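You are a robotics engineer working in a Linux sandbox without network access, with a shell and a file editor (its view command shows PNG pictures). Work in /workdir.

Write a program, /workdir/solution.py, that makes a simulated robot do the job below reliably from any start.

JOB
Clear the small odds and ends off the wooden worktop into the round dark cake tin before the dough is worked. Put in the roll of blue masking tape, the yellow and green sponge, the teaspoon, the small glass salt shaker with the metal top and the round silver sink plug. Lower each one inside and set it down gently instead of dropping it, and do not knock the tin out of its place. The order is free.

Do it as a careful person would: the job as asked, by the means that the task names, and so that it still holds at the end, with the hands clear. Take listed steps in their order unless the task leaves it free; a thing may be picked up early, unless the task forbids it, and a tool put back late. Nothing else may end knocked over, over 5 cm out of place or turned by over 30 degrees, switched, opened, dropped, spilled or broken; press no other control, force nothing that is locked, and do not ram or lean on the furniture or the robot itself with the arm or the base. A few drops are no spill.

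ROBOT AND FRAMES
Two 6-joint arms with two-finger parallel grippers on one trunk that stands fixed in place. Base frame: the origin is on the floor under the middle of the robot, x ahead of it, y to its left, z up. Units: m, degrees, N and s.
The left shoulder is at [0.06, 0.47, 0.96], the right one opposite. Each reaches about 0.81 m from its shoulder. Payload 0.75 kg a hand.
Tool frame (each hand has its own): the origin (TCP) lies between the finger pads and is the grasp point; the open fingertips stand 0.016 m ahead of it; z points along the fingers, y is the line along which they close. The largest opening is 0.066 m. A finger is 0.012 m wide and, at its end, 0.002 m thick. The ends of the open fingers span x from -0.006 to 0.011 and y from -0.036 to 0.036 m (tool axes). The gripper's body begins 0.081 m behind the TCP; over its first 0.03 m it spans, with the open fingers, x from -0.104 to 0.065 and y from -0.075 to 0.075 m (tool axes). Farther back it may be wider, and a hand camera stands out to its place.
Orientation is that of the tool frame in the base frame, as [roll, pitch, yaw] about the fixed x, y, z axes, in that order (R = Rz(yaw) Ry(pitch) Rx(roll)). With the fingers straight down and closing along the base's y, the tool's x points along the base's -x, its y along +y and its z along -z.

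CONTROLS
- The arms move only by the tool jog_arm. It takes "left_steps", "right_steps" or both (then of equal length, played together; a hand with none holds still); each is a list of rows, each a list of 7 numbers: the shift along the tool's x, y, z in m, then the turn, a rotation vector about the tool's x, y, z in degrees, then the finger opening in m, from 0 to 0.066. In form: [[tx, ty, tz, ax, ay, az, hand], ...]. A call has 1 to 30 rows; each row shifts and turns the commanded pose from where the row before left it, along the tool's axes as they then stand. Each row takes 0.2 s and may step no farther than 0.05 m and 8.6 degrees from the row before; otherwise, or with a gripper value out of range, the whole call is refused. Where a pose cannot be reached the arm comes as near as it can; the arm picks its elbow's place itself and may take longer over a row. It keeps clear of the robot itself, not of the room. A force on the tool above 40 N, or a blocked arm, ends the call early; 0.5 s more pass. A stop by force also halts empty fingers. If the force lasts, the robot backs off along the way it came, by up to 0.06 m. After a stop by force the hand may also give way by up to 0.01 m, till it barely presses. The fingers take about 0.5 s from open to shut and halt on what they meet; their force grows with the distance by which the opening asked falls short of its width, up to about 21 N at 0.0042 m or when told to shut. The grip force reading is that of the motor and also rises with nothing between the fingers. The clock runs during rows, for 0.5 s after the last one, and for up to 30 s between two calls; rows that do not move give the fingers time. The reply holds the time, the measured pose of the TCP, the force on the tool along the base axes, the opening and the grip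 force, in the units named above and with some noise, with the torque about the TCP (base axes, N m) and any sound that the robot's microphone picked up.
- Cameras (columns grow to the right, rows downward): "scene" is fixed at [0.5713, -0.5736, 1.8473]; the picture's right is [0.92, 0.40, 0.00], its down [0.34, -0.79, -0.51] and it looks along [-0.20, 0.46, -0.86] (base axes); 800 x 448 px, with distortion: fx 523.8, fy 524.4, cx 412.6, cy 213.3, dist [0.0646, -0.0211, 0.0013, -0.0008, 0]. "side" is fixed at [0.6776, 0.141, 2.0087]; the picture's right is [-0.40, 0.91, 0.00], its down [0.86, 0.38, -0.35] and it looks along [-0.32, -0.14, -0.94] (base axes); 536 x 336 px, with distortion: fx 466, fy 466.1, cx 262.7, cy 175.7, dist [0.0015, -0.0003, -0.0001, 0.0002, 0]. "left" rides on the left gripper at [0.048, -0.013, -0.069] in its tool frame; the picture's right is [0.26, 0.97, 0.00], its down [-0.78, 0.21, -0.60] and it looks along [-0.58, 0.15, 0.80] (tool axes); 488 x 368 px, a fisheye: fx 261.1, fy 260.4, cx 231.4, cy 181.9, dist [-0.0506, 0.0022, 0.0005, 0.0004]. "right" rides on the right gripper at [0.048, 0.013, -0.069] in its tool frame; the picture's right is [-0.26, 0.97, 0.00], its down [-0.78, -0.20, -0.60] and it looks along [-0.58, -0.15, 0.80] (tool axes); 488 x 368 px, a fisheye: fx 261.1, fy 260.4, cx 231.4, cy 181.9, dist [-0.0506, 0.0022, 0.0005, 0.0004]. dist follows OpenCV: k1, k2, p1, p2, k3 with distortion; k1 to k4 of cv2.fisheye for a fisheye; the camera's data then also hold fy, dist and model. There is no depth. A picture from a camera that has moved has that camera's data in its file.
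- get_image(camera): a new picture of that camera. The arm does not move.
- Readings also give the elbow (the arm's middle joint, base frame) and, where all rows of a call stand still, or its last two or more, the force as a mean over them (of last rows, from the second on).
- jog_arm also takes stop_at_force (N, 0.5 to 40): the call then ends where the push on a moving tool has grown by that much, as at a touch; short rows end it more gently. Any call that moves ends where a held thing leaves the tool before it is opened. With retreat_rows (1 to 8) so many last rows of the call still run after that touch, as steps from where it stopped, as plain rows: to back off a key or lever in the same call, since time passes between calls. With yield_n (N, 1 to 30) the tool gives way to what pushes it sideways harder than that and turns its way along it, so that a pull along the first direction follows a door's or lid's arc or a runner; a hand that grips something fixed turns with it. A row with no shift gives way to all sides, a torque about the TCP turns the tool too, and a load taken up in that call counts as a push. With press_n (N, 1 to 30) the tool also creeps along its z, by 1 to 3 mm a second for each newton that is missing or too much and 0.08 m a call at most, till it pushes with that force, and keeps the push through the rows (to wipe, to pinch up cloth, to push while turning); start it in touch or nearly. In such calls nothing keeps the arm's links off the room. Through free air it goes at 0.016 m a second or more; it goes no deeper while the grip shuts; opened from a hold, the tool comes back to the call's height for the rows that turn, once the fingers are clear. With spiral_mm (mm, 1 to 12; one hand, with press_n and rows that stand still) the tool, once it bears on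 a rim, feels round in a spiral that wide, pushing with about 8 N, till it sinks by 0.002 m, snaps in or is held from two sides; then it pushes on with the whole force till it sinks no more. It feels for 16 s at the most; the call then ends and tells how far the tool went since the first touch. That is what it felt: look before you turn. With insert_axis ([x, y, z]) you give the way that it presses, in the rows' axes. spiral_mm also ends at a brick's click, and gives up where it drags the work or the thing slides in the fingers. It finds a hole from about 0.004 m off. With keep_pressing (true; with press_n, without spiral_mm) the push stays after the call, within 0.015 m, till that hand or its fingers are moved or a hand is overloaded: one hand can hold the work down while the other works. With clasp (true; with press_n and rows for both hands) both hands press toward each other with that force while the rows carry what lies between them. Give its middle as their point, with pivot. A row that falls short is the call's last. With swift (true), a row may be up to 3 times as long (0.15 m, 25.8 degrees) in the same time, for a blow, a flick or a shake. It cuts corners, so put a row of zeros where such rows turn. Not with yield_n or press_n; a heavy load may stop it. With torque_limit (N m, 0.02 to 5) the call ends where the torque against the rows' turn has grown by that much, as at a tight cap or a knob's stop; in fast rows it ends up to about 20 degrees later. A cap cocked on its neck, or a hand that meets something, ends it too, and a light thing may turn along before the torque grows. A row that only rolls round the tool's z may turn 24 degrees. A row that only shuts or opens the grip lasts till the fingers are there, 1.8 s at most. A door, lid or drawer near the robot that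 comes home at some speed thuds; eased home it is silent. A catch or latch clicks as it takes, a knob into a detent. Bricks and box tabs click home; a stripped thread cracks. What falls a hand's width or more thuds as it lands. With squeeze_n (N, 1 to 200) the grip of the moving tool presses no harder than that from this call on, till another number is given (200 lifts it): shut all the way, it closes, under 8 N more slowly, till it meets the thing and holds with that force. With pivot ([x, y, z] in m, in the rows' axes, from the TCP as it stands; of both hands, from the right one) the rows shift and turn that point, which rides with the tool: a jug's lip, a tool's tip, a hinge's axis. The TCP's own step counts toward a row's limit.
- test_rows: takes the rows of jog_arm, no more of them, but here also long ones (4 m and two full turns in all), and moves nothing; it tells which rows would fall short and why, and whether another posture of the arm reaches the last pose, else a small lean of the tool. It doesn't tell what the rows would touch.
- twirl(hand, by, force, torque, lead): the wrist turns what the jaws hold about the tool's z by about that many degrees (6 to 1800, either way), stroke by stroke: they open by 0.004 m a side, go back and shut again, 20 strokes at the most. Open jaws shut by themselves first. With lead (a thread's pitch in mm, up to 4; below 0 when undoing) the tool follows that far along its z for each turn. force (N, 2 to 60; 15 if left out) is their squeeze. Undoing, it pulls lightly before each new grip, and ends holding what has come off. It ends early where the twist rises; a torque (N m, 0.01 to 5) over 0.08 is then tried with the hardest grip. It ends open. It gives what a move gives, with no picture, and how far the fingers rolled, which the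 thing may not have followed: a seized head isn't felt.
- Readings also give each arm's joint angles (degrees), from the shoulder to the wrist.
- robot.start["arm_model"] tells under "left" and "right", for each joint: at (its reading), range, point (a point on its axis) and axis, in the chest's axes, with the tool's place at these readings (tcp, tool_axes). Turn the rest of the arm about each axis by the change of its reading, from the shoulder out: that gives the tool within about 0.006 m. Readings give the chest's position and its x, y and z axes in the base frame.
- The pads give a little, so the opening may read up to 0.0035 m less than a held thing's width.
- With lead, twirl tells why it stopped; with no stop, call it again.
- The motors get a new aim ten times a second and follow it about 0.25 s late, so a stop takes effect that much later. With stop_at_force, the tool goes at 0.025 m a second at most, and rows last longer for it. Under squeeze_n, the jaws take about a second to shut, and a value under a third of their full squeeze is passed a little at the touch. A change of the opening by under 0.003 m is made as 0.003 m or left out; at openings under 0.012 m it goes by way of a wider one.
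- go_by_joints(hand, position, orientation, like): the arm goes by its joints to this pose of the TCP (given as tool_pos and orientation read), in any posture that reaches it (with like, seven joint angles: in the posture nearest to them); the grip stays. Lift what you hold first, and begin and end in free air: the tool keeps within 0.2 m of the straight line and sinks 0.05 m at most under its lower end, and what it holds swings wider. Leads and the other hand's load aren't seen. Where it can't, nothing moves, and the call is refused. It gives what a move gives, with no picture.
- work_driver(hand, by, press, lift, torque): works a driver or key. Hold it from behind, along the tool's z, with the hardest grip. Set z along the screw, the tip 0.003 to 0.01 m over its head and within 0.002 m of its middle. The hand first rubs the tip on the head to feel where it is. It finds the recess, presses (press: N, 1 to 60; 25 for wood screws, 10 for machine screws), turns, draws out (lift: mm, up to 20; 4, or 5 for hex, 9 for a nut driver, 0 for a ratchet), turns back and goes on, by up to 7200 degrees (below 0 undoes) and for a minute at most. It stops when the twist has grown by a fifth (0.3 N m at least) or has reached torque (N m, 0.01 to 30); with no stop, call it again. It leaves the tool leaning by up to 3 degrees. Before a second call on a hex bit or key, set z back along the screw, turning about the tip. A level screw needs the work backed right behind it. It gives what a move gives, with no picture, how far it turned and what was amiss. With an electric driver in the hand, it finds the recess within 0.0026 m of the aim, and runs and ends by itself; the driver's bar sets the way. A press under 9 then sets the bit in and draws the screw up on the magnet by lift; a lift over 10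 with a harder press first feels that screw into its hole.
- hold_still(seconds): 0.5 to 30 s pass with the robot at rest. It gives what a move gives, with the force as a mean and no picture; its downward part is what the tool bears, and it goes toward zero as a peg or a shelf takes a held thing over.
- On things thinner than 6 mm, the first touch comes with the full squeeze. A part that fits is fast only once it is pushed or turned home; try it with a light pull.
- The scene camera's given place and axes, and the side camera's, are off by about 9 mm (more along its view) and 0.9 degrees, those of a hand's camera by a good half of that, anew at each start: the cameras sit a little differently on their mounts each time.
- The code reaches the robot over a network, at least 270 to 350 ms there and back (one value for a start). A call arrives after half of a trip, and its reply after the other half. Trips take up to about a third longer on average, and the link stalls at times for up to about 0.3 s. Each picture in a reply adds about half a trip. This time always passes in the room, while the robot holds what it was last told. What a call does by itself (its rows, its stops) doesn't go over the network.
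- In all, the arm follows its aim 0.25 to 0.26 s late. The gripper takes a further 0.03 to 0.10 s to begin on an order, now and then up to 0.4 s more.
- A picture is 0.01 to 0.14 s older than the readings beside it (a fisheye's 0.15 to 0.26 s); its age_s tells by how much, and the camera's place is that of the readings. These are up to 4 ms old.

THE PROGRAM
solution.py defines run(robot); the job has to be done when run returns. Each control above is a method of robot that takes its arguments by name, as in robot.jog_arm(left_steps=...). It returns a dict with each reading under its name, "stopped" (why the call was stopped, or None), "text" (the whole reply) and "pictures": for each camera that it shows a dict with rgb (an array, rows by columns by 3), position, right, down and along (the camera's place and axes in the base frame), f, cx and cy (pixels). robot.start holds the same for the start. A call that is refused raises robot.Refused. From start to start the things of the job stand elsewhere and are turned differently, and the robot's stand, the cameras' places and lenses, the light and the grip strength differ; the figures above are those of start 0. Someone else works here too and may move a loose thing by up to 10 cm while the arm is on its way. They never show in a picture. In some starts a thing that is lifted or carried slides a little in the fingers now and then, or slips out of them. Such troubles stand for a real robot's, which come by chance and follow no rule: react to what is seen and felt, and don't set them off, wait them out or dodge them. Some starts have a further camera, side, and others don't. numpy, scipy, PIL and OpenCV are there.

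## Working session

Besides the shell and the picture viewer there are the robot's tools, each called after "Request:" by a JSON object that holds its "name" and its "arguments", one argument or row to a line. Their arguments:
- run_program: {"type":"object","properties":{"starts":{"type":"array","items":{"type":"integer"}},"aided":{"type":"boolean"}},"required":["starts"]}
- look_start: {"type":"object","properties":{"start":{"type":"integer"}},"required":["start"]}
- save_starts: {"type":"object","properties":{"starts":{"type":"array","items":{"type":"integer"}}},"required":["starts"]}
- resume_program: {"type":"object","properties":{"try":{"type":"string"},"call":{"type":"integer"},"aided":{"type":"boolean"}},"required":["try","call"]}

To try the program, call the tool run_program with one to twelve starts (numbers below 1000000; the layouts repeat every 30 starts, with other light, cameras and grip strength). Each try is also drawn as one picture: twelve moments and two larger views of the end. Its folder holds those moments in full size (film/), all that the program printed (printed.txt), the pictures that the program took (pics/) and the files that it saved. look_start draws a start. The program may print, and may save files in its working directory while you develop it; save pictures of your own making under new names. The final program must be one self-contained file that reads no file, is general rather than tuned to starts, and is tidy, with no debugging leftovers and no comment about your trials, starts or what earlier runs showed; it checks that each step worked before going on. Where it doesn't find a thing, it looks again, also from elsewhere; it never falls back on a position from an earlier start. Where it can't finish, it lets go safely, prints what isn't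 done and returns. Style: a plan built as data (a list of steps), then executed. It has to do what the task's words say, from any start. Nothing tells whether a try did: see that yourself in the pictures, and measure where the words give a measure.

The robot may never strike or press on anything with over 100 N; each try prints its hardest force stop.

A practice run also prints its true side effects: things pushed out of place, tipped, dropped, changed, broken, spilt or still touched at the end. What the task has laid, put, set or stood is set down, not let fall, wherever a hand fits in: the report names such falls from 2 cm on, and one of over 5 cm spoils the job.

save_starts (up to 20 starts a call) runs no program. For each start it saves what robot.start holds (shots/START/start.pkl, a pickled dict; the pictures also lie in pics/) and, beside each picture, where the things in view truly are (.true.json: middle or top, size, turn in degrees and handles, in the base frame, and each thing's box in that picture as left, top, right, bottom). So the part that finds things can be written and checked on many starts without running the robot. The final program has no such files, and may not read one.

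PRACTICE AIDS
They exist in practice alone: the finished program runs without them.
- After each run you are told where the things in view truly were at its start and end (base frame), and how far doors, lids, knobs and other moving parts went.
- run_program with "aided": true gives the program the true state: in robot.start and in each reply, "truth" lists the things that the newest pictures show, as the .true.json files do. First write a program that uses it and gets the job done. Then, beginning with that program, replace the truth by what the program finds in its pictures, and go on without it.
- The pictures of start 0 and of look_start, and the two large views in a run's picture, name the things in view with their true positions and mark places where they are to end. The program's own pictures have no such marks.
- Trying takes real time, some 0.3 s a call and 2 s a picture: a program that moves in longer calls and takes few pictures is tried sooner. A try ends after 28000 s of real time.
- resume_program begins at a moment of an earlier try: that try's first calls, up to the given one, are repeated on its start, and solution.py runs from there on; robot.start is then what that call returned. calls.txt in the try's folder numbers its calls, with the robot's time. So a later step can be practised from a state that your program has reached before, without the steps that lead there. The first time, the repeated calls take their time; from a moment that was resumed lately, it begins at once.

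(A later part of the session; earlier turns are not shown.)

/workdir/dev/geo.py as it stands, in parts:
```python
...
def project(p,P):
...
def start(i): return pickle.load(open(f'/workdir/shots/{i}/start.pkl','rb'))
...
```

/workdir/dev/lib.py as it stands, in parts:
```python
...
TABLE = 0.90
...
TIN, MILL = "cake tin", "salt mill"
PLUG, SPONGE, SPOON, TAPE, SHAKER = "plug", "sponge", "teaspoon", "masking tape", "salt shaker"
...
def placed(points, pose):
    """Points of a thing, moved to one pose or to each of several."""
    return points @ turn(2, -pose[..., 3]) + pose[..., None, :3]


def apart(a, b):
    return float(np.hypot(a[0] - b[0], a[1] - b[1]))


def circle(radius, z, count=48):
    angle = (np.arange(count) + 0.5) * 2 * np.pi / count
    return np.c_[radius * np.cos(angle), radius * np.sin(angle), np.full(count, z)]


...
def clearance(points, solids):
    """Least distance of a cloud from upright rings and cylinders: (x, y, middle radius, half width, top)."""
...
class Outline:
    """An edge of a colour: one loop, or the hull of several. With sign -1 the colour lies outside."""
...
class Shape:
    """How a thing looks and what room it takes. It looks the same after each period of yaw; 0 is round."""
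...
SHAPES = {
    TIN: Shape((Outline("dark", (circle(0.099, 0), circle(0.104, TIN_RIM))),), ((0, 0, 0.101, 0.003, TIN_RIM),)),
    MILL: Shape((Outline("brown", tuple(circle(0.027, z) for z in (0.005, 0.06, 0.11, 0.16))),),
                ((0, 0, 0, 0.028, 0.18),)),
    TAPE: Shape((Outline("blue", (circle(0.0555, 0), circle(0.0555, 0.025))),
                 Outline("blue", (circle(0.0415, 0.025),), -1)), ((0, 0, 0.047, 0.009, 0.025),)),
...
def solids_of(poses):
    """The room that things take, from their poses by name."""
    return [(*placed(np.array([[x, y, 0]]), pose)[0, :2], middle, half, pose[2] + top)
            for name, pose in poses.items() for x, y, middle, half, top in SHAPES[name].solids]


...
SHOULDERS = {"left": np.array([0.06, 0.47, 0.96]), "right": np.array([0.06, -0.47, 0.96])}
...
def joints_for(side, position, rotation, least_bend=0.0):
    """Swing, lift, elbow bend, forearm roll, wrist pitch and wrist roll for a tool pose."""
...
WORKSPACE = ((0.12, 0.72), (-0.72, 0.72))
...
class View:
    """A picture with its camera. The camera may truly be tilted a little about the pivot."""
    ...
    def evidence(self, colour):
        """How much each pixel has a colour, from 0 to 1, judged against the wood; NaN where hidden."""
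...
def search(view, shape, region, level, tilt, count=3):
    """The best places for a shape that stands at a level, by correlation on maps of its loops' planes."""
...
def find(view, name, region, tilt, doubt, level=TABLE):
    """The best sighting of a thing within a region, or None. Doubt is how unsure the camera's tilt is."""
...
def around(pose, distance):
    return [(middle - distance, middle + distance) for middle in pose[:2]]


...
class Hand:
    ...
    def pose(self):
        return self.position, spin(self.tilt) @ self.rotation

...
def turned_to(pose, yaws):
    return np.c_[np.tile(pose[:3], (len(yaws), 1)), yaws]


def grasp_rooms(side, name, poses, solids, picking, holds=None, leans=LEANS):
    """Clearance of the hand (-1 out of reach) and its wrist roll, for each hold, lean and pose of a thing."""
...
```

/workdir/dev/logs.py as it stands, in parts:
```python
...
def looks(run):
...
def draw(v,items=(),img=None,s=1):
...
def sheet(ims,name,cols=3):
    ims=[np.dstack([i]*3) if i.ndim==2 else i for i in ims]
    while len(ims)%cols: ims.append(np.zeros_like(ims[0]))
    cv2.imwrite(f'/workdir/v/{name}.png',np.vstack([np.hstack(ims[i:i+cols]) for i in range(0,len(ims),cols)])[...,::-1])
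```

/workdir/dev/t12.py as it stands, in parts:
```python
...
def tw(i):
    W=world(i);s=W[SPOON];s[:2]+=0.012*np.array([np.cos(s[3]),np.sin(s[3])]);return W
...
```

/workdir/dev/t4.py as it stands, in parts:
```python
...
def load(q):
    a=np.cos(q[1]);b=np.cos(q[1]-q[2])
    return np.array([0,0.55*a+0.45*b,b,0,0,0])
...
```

View /workdir/v/u1.png

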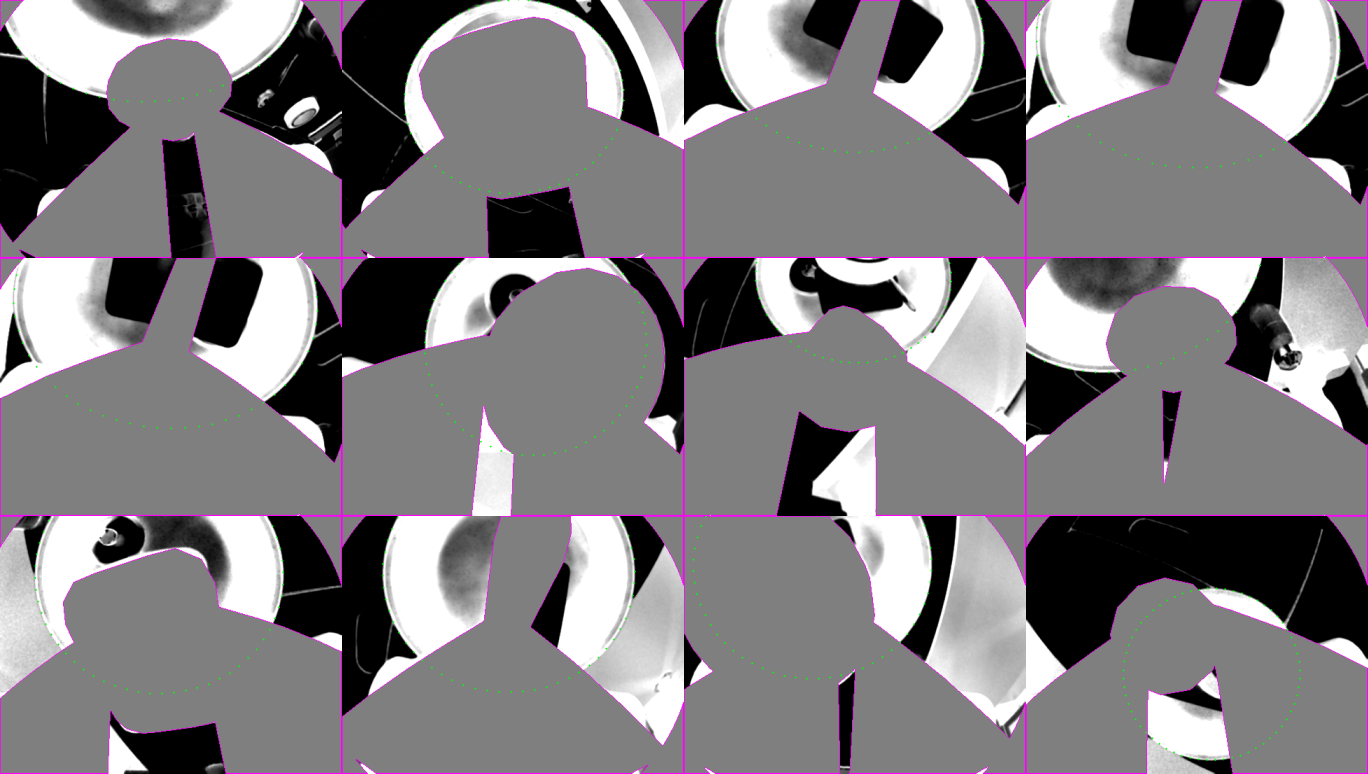

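```bash
cd /workdir/dev; sed -n 1,25p t12.py; cat > u3.py <<'E'
from t12 import *
import lib
for i in range(30):
    W=tw(i);print(i,W[TIN][:2].round(3),round(min(apart(W[TIN],s) for s in SHOULDERS.values()),3),end=' | ')
print()
W=tw(0);tin=W[TIN];sol=solids_of({TIN:tin})
L=np.radians(np.arange(-55,56,2.5))
for name,z in ((PLUG,.004),(SPONGE,.004),(SHAKER,.004),(TAPE,.041),(SPOON,.035)):
    print(name)
    for dx in np.arange(-.06,.061,.02):
        row=[]
        for dy in np.arange(.06,-.061,-.02):
            g=turned_to(tin[:3]+[dx,dy,z],np.radians(np.arange(0,360,7.5)))
            ok=clearance(placed(SHAPES[name].skin,g),sol)>.007
            if not ok.any(): row.append('        ');continue
            r=[grasp_rooms(s,name,g[ok],sol,False,None,L)[0] for s in SHOULDERS];k=int(r[1].max()>r[0].max());b=np.unravel_index(r[k].argmax(),r[k].shape)
            row.append(f'{max(r[k].max()*1e3,-99):3.0f}{"lr"[k]}{np.degrees(L[b[1]]):3.0f} ')
        print(f'{dx:5.2f}',' '.join(row))
E
python u3.py
```

```text
from lib import *
import geo,time,sys,pickle
from t9 import world
np.set_printoptions(suppress=True,linewidth=200)
def tw(i):
    W=world(i);s=W[SPOON];s[:2]+=0.012*np.array([np.cos(s[3]),np.sin(s[3])]);return W
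def views(i):
    s=geo.start(i)
    for c,p in s['pictures'].items():
        v=View(p)
        if c in SHOULDERS:
            pos=np.array(s[c+'_tool_pos']);R=Rotation.from_euler('xyz',s[c+'_orientation'],degrees=True).as_matrix()
            o,a,q=calibrate(p,R.T@(v.origin-pos),v.axes@R);v=View(p,pos+R@o,a@R.T,pos)
            for f in finger_points(.066).reshape(2,-1,3): v.hide(f@R.T+pos)
        yield c,v
if __name__=='__main__':
  R=[]
  for i in range(30):
    W=tw(i)
    for c,v in views(i):
        for n,sh in SHAPES.items():
            for k,(sc,pose) in enumerate(search(v,sh,WORKSPACE,TABLE,(0,0,0))):
                f=fit([v],sh.outlines,np.r_[pose,0,0,0],np.array([.01,.01,.005,.15 if sh.period else 0,0,0,0])+(np.r_[0,0,0,0,.03,.03,0] if c in SHOULDERS else 0),reaches=(6,4,3,3))
                d={m:apart(f.pose,W[m]) for m in W};near=min(d,key=d.get)
                R.append((i,c,n,k,sc,f.quality,d.get(n,9),near if d[near]<.06 else '-',f.pose))
0 [0.483 0.01 ] 0.625 | 1 [ 0.402 -0.024] 0.562 | 2 [ 0.317 -0.084] 0.464 | 3 [ 0.413 -0.088] 0.52 | 4 [ 0.436 -0.014] 0.591 | 5 [0.401 0.009] 0.573 | 6 [ 0.4   -0.052] 0.539 | 7 [0.383 0.01 ] 0.562 | 8 [ 0.352 -0.11 ] 0.464 | 9 [0.398 0.006] 0.574 | 10 [ 0.433 -0.09 ] 0.532 | 11 [ 0.374 -0.078] 0.502 | 12 [ 0.376 -0.079] 0.503 | 13 [ 0.384 -0.053] 0.528 | 14 [ 0.455 -0.106] 0.537 | 15 [ 0.375 -0.042] 0.531 | 16 [ 0.346 -0.029] 0.526 | 17 [ 0.335 -0.051] 0.501 | 18 [ 0.39  -0.139] 0.467 | 19 [ 0.38  -0.059] 0.521 | 20 [ 0.41  -0.139] 0.482 | 21 [ 0.418 -0.036] 0.563 | 22 [ 0.383 -0.134] 0.466 | 23 [ 0.433 -0.04 ] 0.569 | 24 [ 0.413 -0.044] 0.553 | 25 [ 0.402 -0.012] 0.572 | 26 [ 0.38  -0.142] 0.458 | 27 [0.483 0.01 ] 0.625 | 28 [0.378 0.05 ] 0.527 | 29 [0.373 0.058] 0.517 | 
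plug
-0.06                                                               
-0.04            3r 40    7l-15    4l-28    7l-25    5l 35          
-0.02            7l-15   15l-18   15l-22   10r-22    8l 35          
 0.00           10r 50   15l-22   17l-25   11r-25   14l 45          
 0.02           14r 42   13r 38    8l 35   15l 35   17l 38          
 0.04           20r 45   14r 42   13l 48   15l 40   21l 40          
 0.06                                                               
sponge
-0.06                                                               
-0.04                    -1l-25    1l-32   -1l-22                   
-0.02           -1r-40    7l 20    7l-25    6l 32   -1l-30          
 0.00           10r 45    9r 45   13l-25   12l 45   15l 45          
 0.02           -1l-22   16r 42   11l 48   18l 38   -1r-30          
 0.04                    -1l-30   15l 45   -1r-40                   
 0.06                                                               
salt shaker
-0.06                    13l-20   12l-32   11r-25                   
-0.04           20l 18   25l-22   22l-32   24r-25   18r 22          
-0.02  14l-18   26l-20   35l 25   34l-28   33l-32   25l 38   12r-22 
 0.00  16r 53   25r 53   35l-28   40l-32   32r-32   28l 40   18l 53 
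 0.02  16r 55   32r 48   33l-32   32l 35   30l 40   34l 45   17l 53 
 0.04           24r 53   31r 50   28l 40   34l 45   24l 48          
 0.06                    14r 53   18l 55   17l 55                   
masking tape
-0.06                                                               
-0.04                                                               
-0.02                    32r 28   25l-28   36l 25                   
 0.00                    29r-30   18l-20   33l-25                   
 0.02                    36l-28   33l-25   33r-30                   
 0.04                                                               
 0.06                                                               
teaspoon
-0.06                                                               
-0.04                    20l-20   24l-22   22l 25                   
-0.02           18l-22   35l-20   35l-25   30r-25   21l 28          
 0.00           23l-20   35l-25   38l-22   32l-25   22l-30          
 0.02           22l-25   30l-25   32l-25   25r-25   19r-30          
 0.04                    22l 25   22l-30   17r 30                   
 0.06                                                               
```

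```bash
cd /workdir/dev; cat > u4.py <<'E'
from logs import *
R=[]
for r in ('009_start1','009_start7'):
    for e in pickle.load(open(f'/workdir/runs/{r}/log.pkl','rb')):
        if e[0]=='jog':
            s='left' if 'left_steps' in e[1] else 'right';rep=e[2]
            j=joints_for(s,np.array(rep[s+'_tool_pos']),Rotation.from_euler('xyz',rep[s+'_orientation'],degrees=True).as_matrix())
            R.append((np.degrees(j[2]),np.linalg.norm(rep[s+'_ft_force'])))
R=np.array(R)
for a in range(20,110,5):
    m=(R[:,0]>=a)&(R[:,0]<a+5)
    if m.any(): print(a,m.sum(),np.percentile(R[m,1],[50,90,100]).round())
V=looks('009_start1')[:6]+looks('009_start7')[:6]
for v in V:
    out=[]
    for n in SHAPES:
        s=find(v,n,(WORKSPACE[0],around(v.origin,.3)[1]),v.tilt,.03)
        if s: out.append(f'{n[-5:]} {s.pose[:2].round(3)} s{s.score:.2f} q{s.quality:.2f}')
    print(v.side,v.pivot[1].round(2),' | '.join(out))
sheet([draw(v) for v in V],'u1',3)
E
python u4.py
```

```text
20 8 [21. 31. 35.]
25 54 [26. 33. 35.]
30 8 [33. 36. 37.]
35 4 [22. 26. 27.]
40 39 [25. 26. 29.]
45 49 [22. 24. 26.]
50 3 [23. 23. 23.]
60 3 [13. 17. 18.]
70 77 [17. 19. 20.]
75 19 [15. 17. 18.]
80 82 [14. 16. 17.]
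85 20 [ 7. 12. 18.]
90 16 [10. 16. 18.]
95 6 [ 7. 10. 11.]
105 10 [ 8. 11. 15.]
left 0.14 e tin [ 0.387 -0.034] s0.09 q0.64 | haker [0.305 0.184] s0.53 q0.81 | spoon [0.441 0.222] s0.35 q0.83
left 0.31  tape [0.447 0.413] s0.39 q0.77 | haker [0.307 0.18 ] s0.55 q0.87 | spoon [0.444 0.223] s0.29 q0.78
left 0.47  tape [0.453 0.415] s0.36 q0.78 | haker [0.308 0.175] s0.25 q0.81
right -0.16 e tin [ 0.397 -0.018] s0.23 q0.88 | ponge [ 0.433 -0.391] s0.32 q0.76 | plug [ 0.327 -0.247] s0.80 q1.00 | haker [0.286 0.126] s0.14 q0.51
right -0.33 ponge [ 0.435 -0.395] s0.85 q1.00 | plug [ 0.324 -0.245] s0.79 q1.00
right -0.5 ponge [ 0.431 -0.394] s0.67 q1.00 | plug [ 0.325 -0.243] s0.77 q1.00 | haker [ 0.595 -0.551] s0.24 q0.52
left 0.14 e tin [ 0.376 -0.001] s0.18 q0.77 |  tape [0.319 0.429] s0.36 q0.85 | haker [0.239 0.145] s0.50 q0.82 | spoon [0.39  0.196] s0.27 q0.57
left 0.31  tape [0.32  0.427] s0.58 q1.00 | haker [0.24  0.137] s0.29 q0.99 | spoon [0.395 0.196] s0.27 q0.93
left 0.47  tape [0.324 0.428] s0.66 q1.00 | haker [0.387 0.219] s0.25 q0.52 | spoon [0.408 0.185] s0.57 q0.97
right -0.16 e tin [0.376 0.01 ] s0.16 q0.81 | ponge [ 0.414 -0.246] s0.86 q1.00 | plug [ 0.284 -0.207] s0.83 q1.00
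right -0.33 ponge [ 0.404 -0.237] s0.68 q1.00 | plug [ 0.28  -0.203] s0.79 q1.00
right -0.5 ponge [ 0.407 -0.226] s0.74 q1.02 | plug [ 0.28  -0.194] s0.75 q1.00
```

View /workdir/v/u1.png

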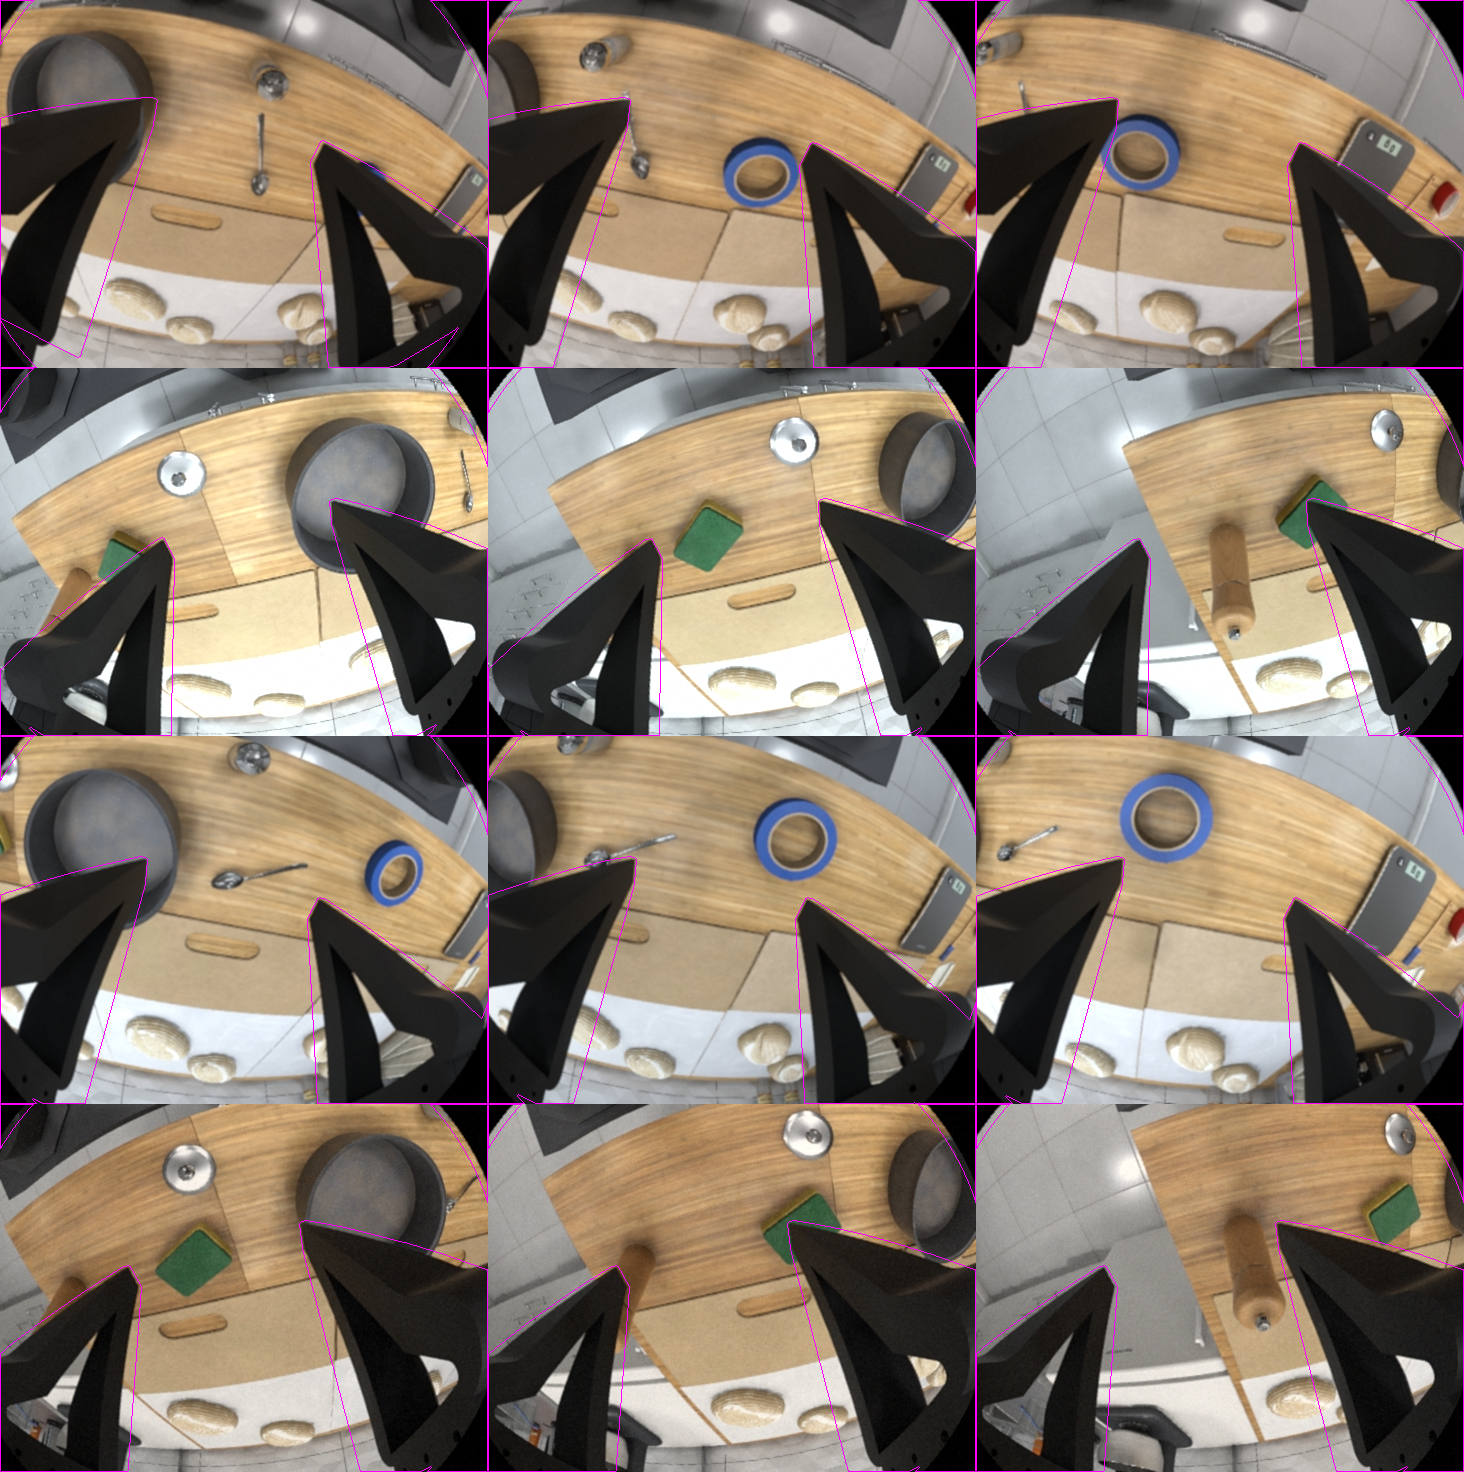

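```bash
cd /workdir/dev; cat > u5.py <<'E'
from logs import *
import geo
from t12 import tw
ims=[]
V=[(looks('009_start1')[5],1),(looks('009_start7')[5],7)]+[(View(geo.start(i)['pictures'][c]),i) for i in (1,7,11,26) for c in ('scene','side') if c in geo.start(i)['pictures']]
for v,i in V[:8]:
    p=tw(i)[MILL];c=v.project(p[:3]+[0,0,.09]).astype(int);h=90 if v.picture['model']=='fisheye' else 45
    crop=lambda im:cv2.resize(cv2.getRectSubPix(im,(2*h,2*h),(float(c[0]),float(c[1]))),(270,270),interpolation=cv2.INTER_CUBIC)
    ims+=[crop(draw(v,[(SHAPES[MILL].outlines,np.r_[p,0,0,0],(0,255,0))] if h==90 else [])),crop(np.dstack([(np.nan_to_num(v.evidence('brown'),nan=.5)*255).astype(np.uint8)]*3))]
    print(i,p[:2],[(round(s,2),q[:2].round(3)) for s,q in search(v,SHAPES[MILL],WORKSPACE,TABLE,(0,0,0))])
sheet(ims,'u1',4)
E
python u5.py
```

```text
1 [ 0.45 -0.53] [(0.33, array([ 0.438, -0.522])), (0.29, array([ 0.41 , -0.516])), (0.27, array([ 0.478, -0.528]))]
7 [ 0.4  -0.48] [(0.28, array([ 0.386, -0.474])), (0.23, array([ 0.426, -0.472])), (0.11, array([ 0.474, -0.464]))]
1 [ 0.45 -0.53] [(0.23, array([ 0.42 , -0.574])), (0.23, array([ 0.45 , -0.512])), (0.22, array([ 0.44 , -0.538]))]
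1 [ 0.45 -0.53] [(0.21, array([0.522, 0.014])), (0.19, array([ 0.528, -0.042])), (0.16, array([ 0.464, -0.13 ]))]
7 [ 0.4  -0.48] [(0.19, array([ 0.414, -0.474])), (0.17, array([ 0.442, -0.46 ])), (0.15, array([ 0.378, -0.49 ]))]
7 [ 0.4  -0.48] [(0.26, array([ 0.402, -0.458])), (0.14, array([ 0.384, -0.182])), (0.11, array([0.402, 0.132]))]
11 [ 0.45 -0.58] [(0.22, array([ 0.454, -0.566])), (0.2, array([ 0.478, -0.556])), (0.16, array([ 0.402, -0.586]))]
11 [ 0.45 -0.58] [(0.19, array([ 0.456, -0.554])), (0.12, array([ 0.476, -0.148])), (0.11, array([0.43 , 0.296]))]
```

View /workdir/v/u1.png

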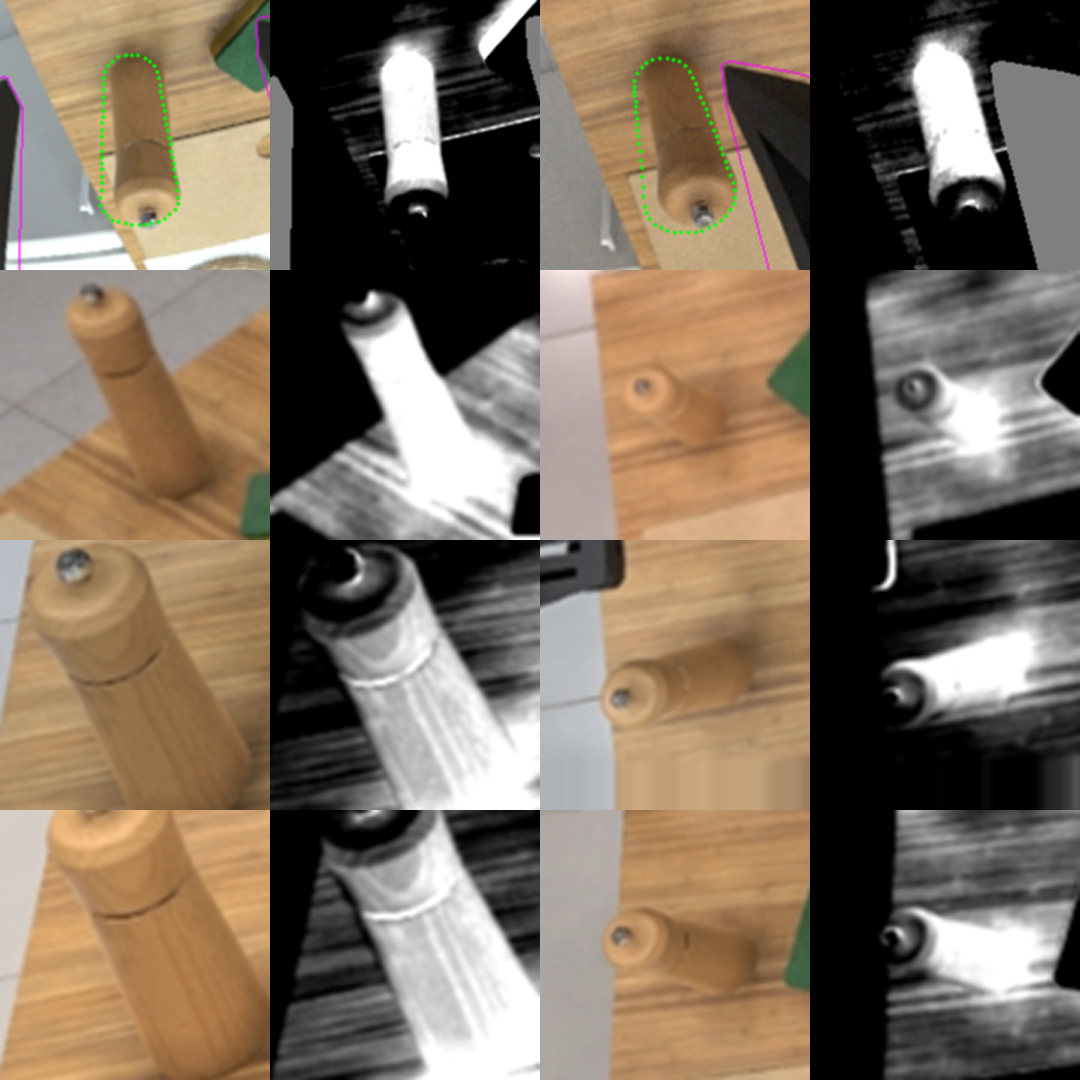

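```bash
cd /workdir/dev; cat > u6.py <<'E'
from logs import *
import geo
from t12 import tw
V=[(looks('009_start1')[5],1),(looks('009_start7')[5],7)]
for prof,kz in (([(.026,.003),(.023,.07),(.02,.14)],.174),([(.026,.003),(.022,.07),(.0195,.135)],.174),([(.025,.003),(.022,.07),(.0195,.145)],.174),([(.026,.003),(.022,.07),(.0185,.14)],.17),([(.027,.003),(.022,.07),(.021,.14)],.178)):
    SHAPES[MILL]=Shape((Outline('brown',tuple(circle(r,z) for r,z in prof)),Outline('metal',(circle(.0045,kz),))),SHAPES[MILL].solids,0,.1,.1)
    ims=[]
    for v,i in V:
        c=search(v,SHAPES[MILL],WORKSPACE,TABLE,(0,0,0));s=find(v,MILL,WORKSPACE,np.zeros(3),.03)
        print(prof,[(round(a,2),((q-tw(i)[MILL])[:2]*1e3).round()) for a,q in c],((s.pose-tw(i)[MILL])[:3]*1e3).round(),round(s.quality,2),np.degrees(s.tilt).round(1))
        ims.append(draw(v,[(SHAPES[MILL].outlines,np.r_[s.pose,s.tilt],(0,255,0))],s=3)[350:950,550:1000])
sheet(ims,'u1',2)
E
python u6.py
```

```text
[(0.026, 0.003), (0.023, 0.07), (0.02, 0.14)] [(0.46, array([2., 4.])), (0.18, array([48.,  0.])), (0.13, array([-84.,  18.]))] [-2.  3.  1.] 0.62 [-1. -0.  0.]
[(0.026, 0.003), (0.023, 0.07), (0.02, 0.14)] [(0.4, array([2., 6.])), (0.17, array([36., 10.])), (0.15, array([-30., 256.]))] [-1.  4.  3.] 0.51 [-1.   0.3  0. ]
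[(0.026, 0.003), (0.022, 0.07), (0.0195, 0.135)] [(0.49, array([2., 4.])), (0.17, array([56.,  2.])), (0.13, array([122.,  -2.]))] [-3.  3.  2.] 0.64 [-1.   0.1  0. ]
[(0.026, 0.003), (0.022, 0.07), (0.0195, 0.135)] [(0.4, array([0., 4.])), (0.17, array([38., 12.])), (0.15, array([-28., 260.]))] [-4.  1.  2.] 0.59 [-2.  -0.5  0. ]
[(0.025, 0.003), (0.022, 0.07), (0.0195, 0.145)] [(0.41, array([2., 4.])), (0.16, array([44.,  2.])), (0.15, array([72.,  2.]))] [-3.  3.  2.] 0.57 [-1.2 -0.   0. ]
[(0.025, 0.003), (0.022, 0.07), (0.0195, 0.145)] [(0.39, array([0., 4.])), (0.28, array([-22.,   6.])), (0.15, array([32., 10.]))] [-5.  0.  3.] 0.55 [-2.1 -0.6  0. ]
[(0.026, 0.003), (0.022, 0.07), (0.0185, 0.14)] [(0.4, array([6., 4.])), (0.18, array([48.,  0.])), (0.15, array([72.,  2.]))] [1. 3. 3.] 0.56 [-0.9  0.2  0. ]
[(0.026, 0.003), (0.022, 0.07), (0.0185, 0.14)] [(0.37, array([4., 4.])), (0.17, array([36., 10.])), (0.16, array([-28., 258.]))] [-0.  1.  4.] 0.5 [-1.9 -1.   0. ]
[(0.027, 0.003), (0.022, 0.07), (0.021, 0.14)] [(0.51, array([-4.,  6.])), (0.18, array([-180.,  142.])), (0.17, array([-164.,  148.]))] [-2.  3. -2.] 0.59 [-0.9  0.   0. ]
[(0.027, 0.003), (0.022, 0.07), (0.021, 0.14)] [(0.42, array([-2.,  6.])), (0.17, array([38., 12.])), (0.14, array([-30., 256.]))] [-0.  4.  1.] 0.53 [-1.  -0.3  0. ]
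```

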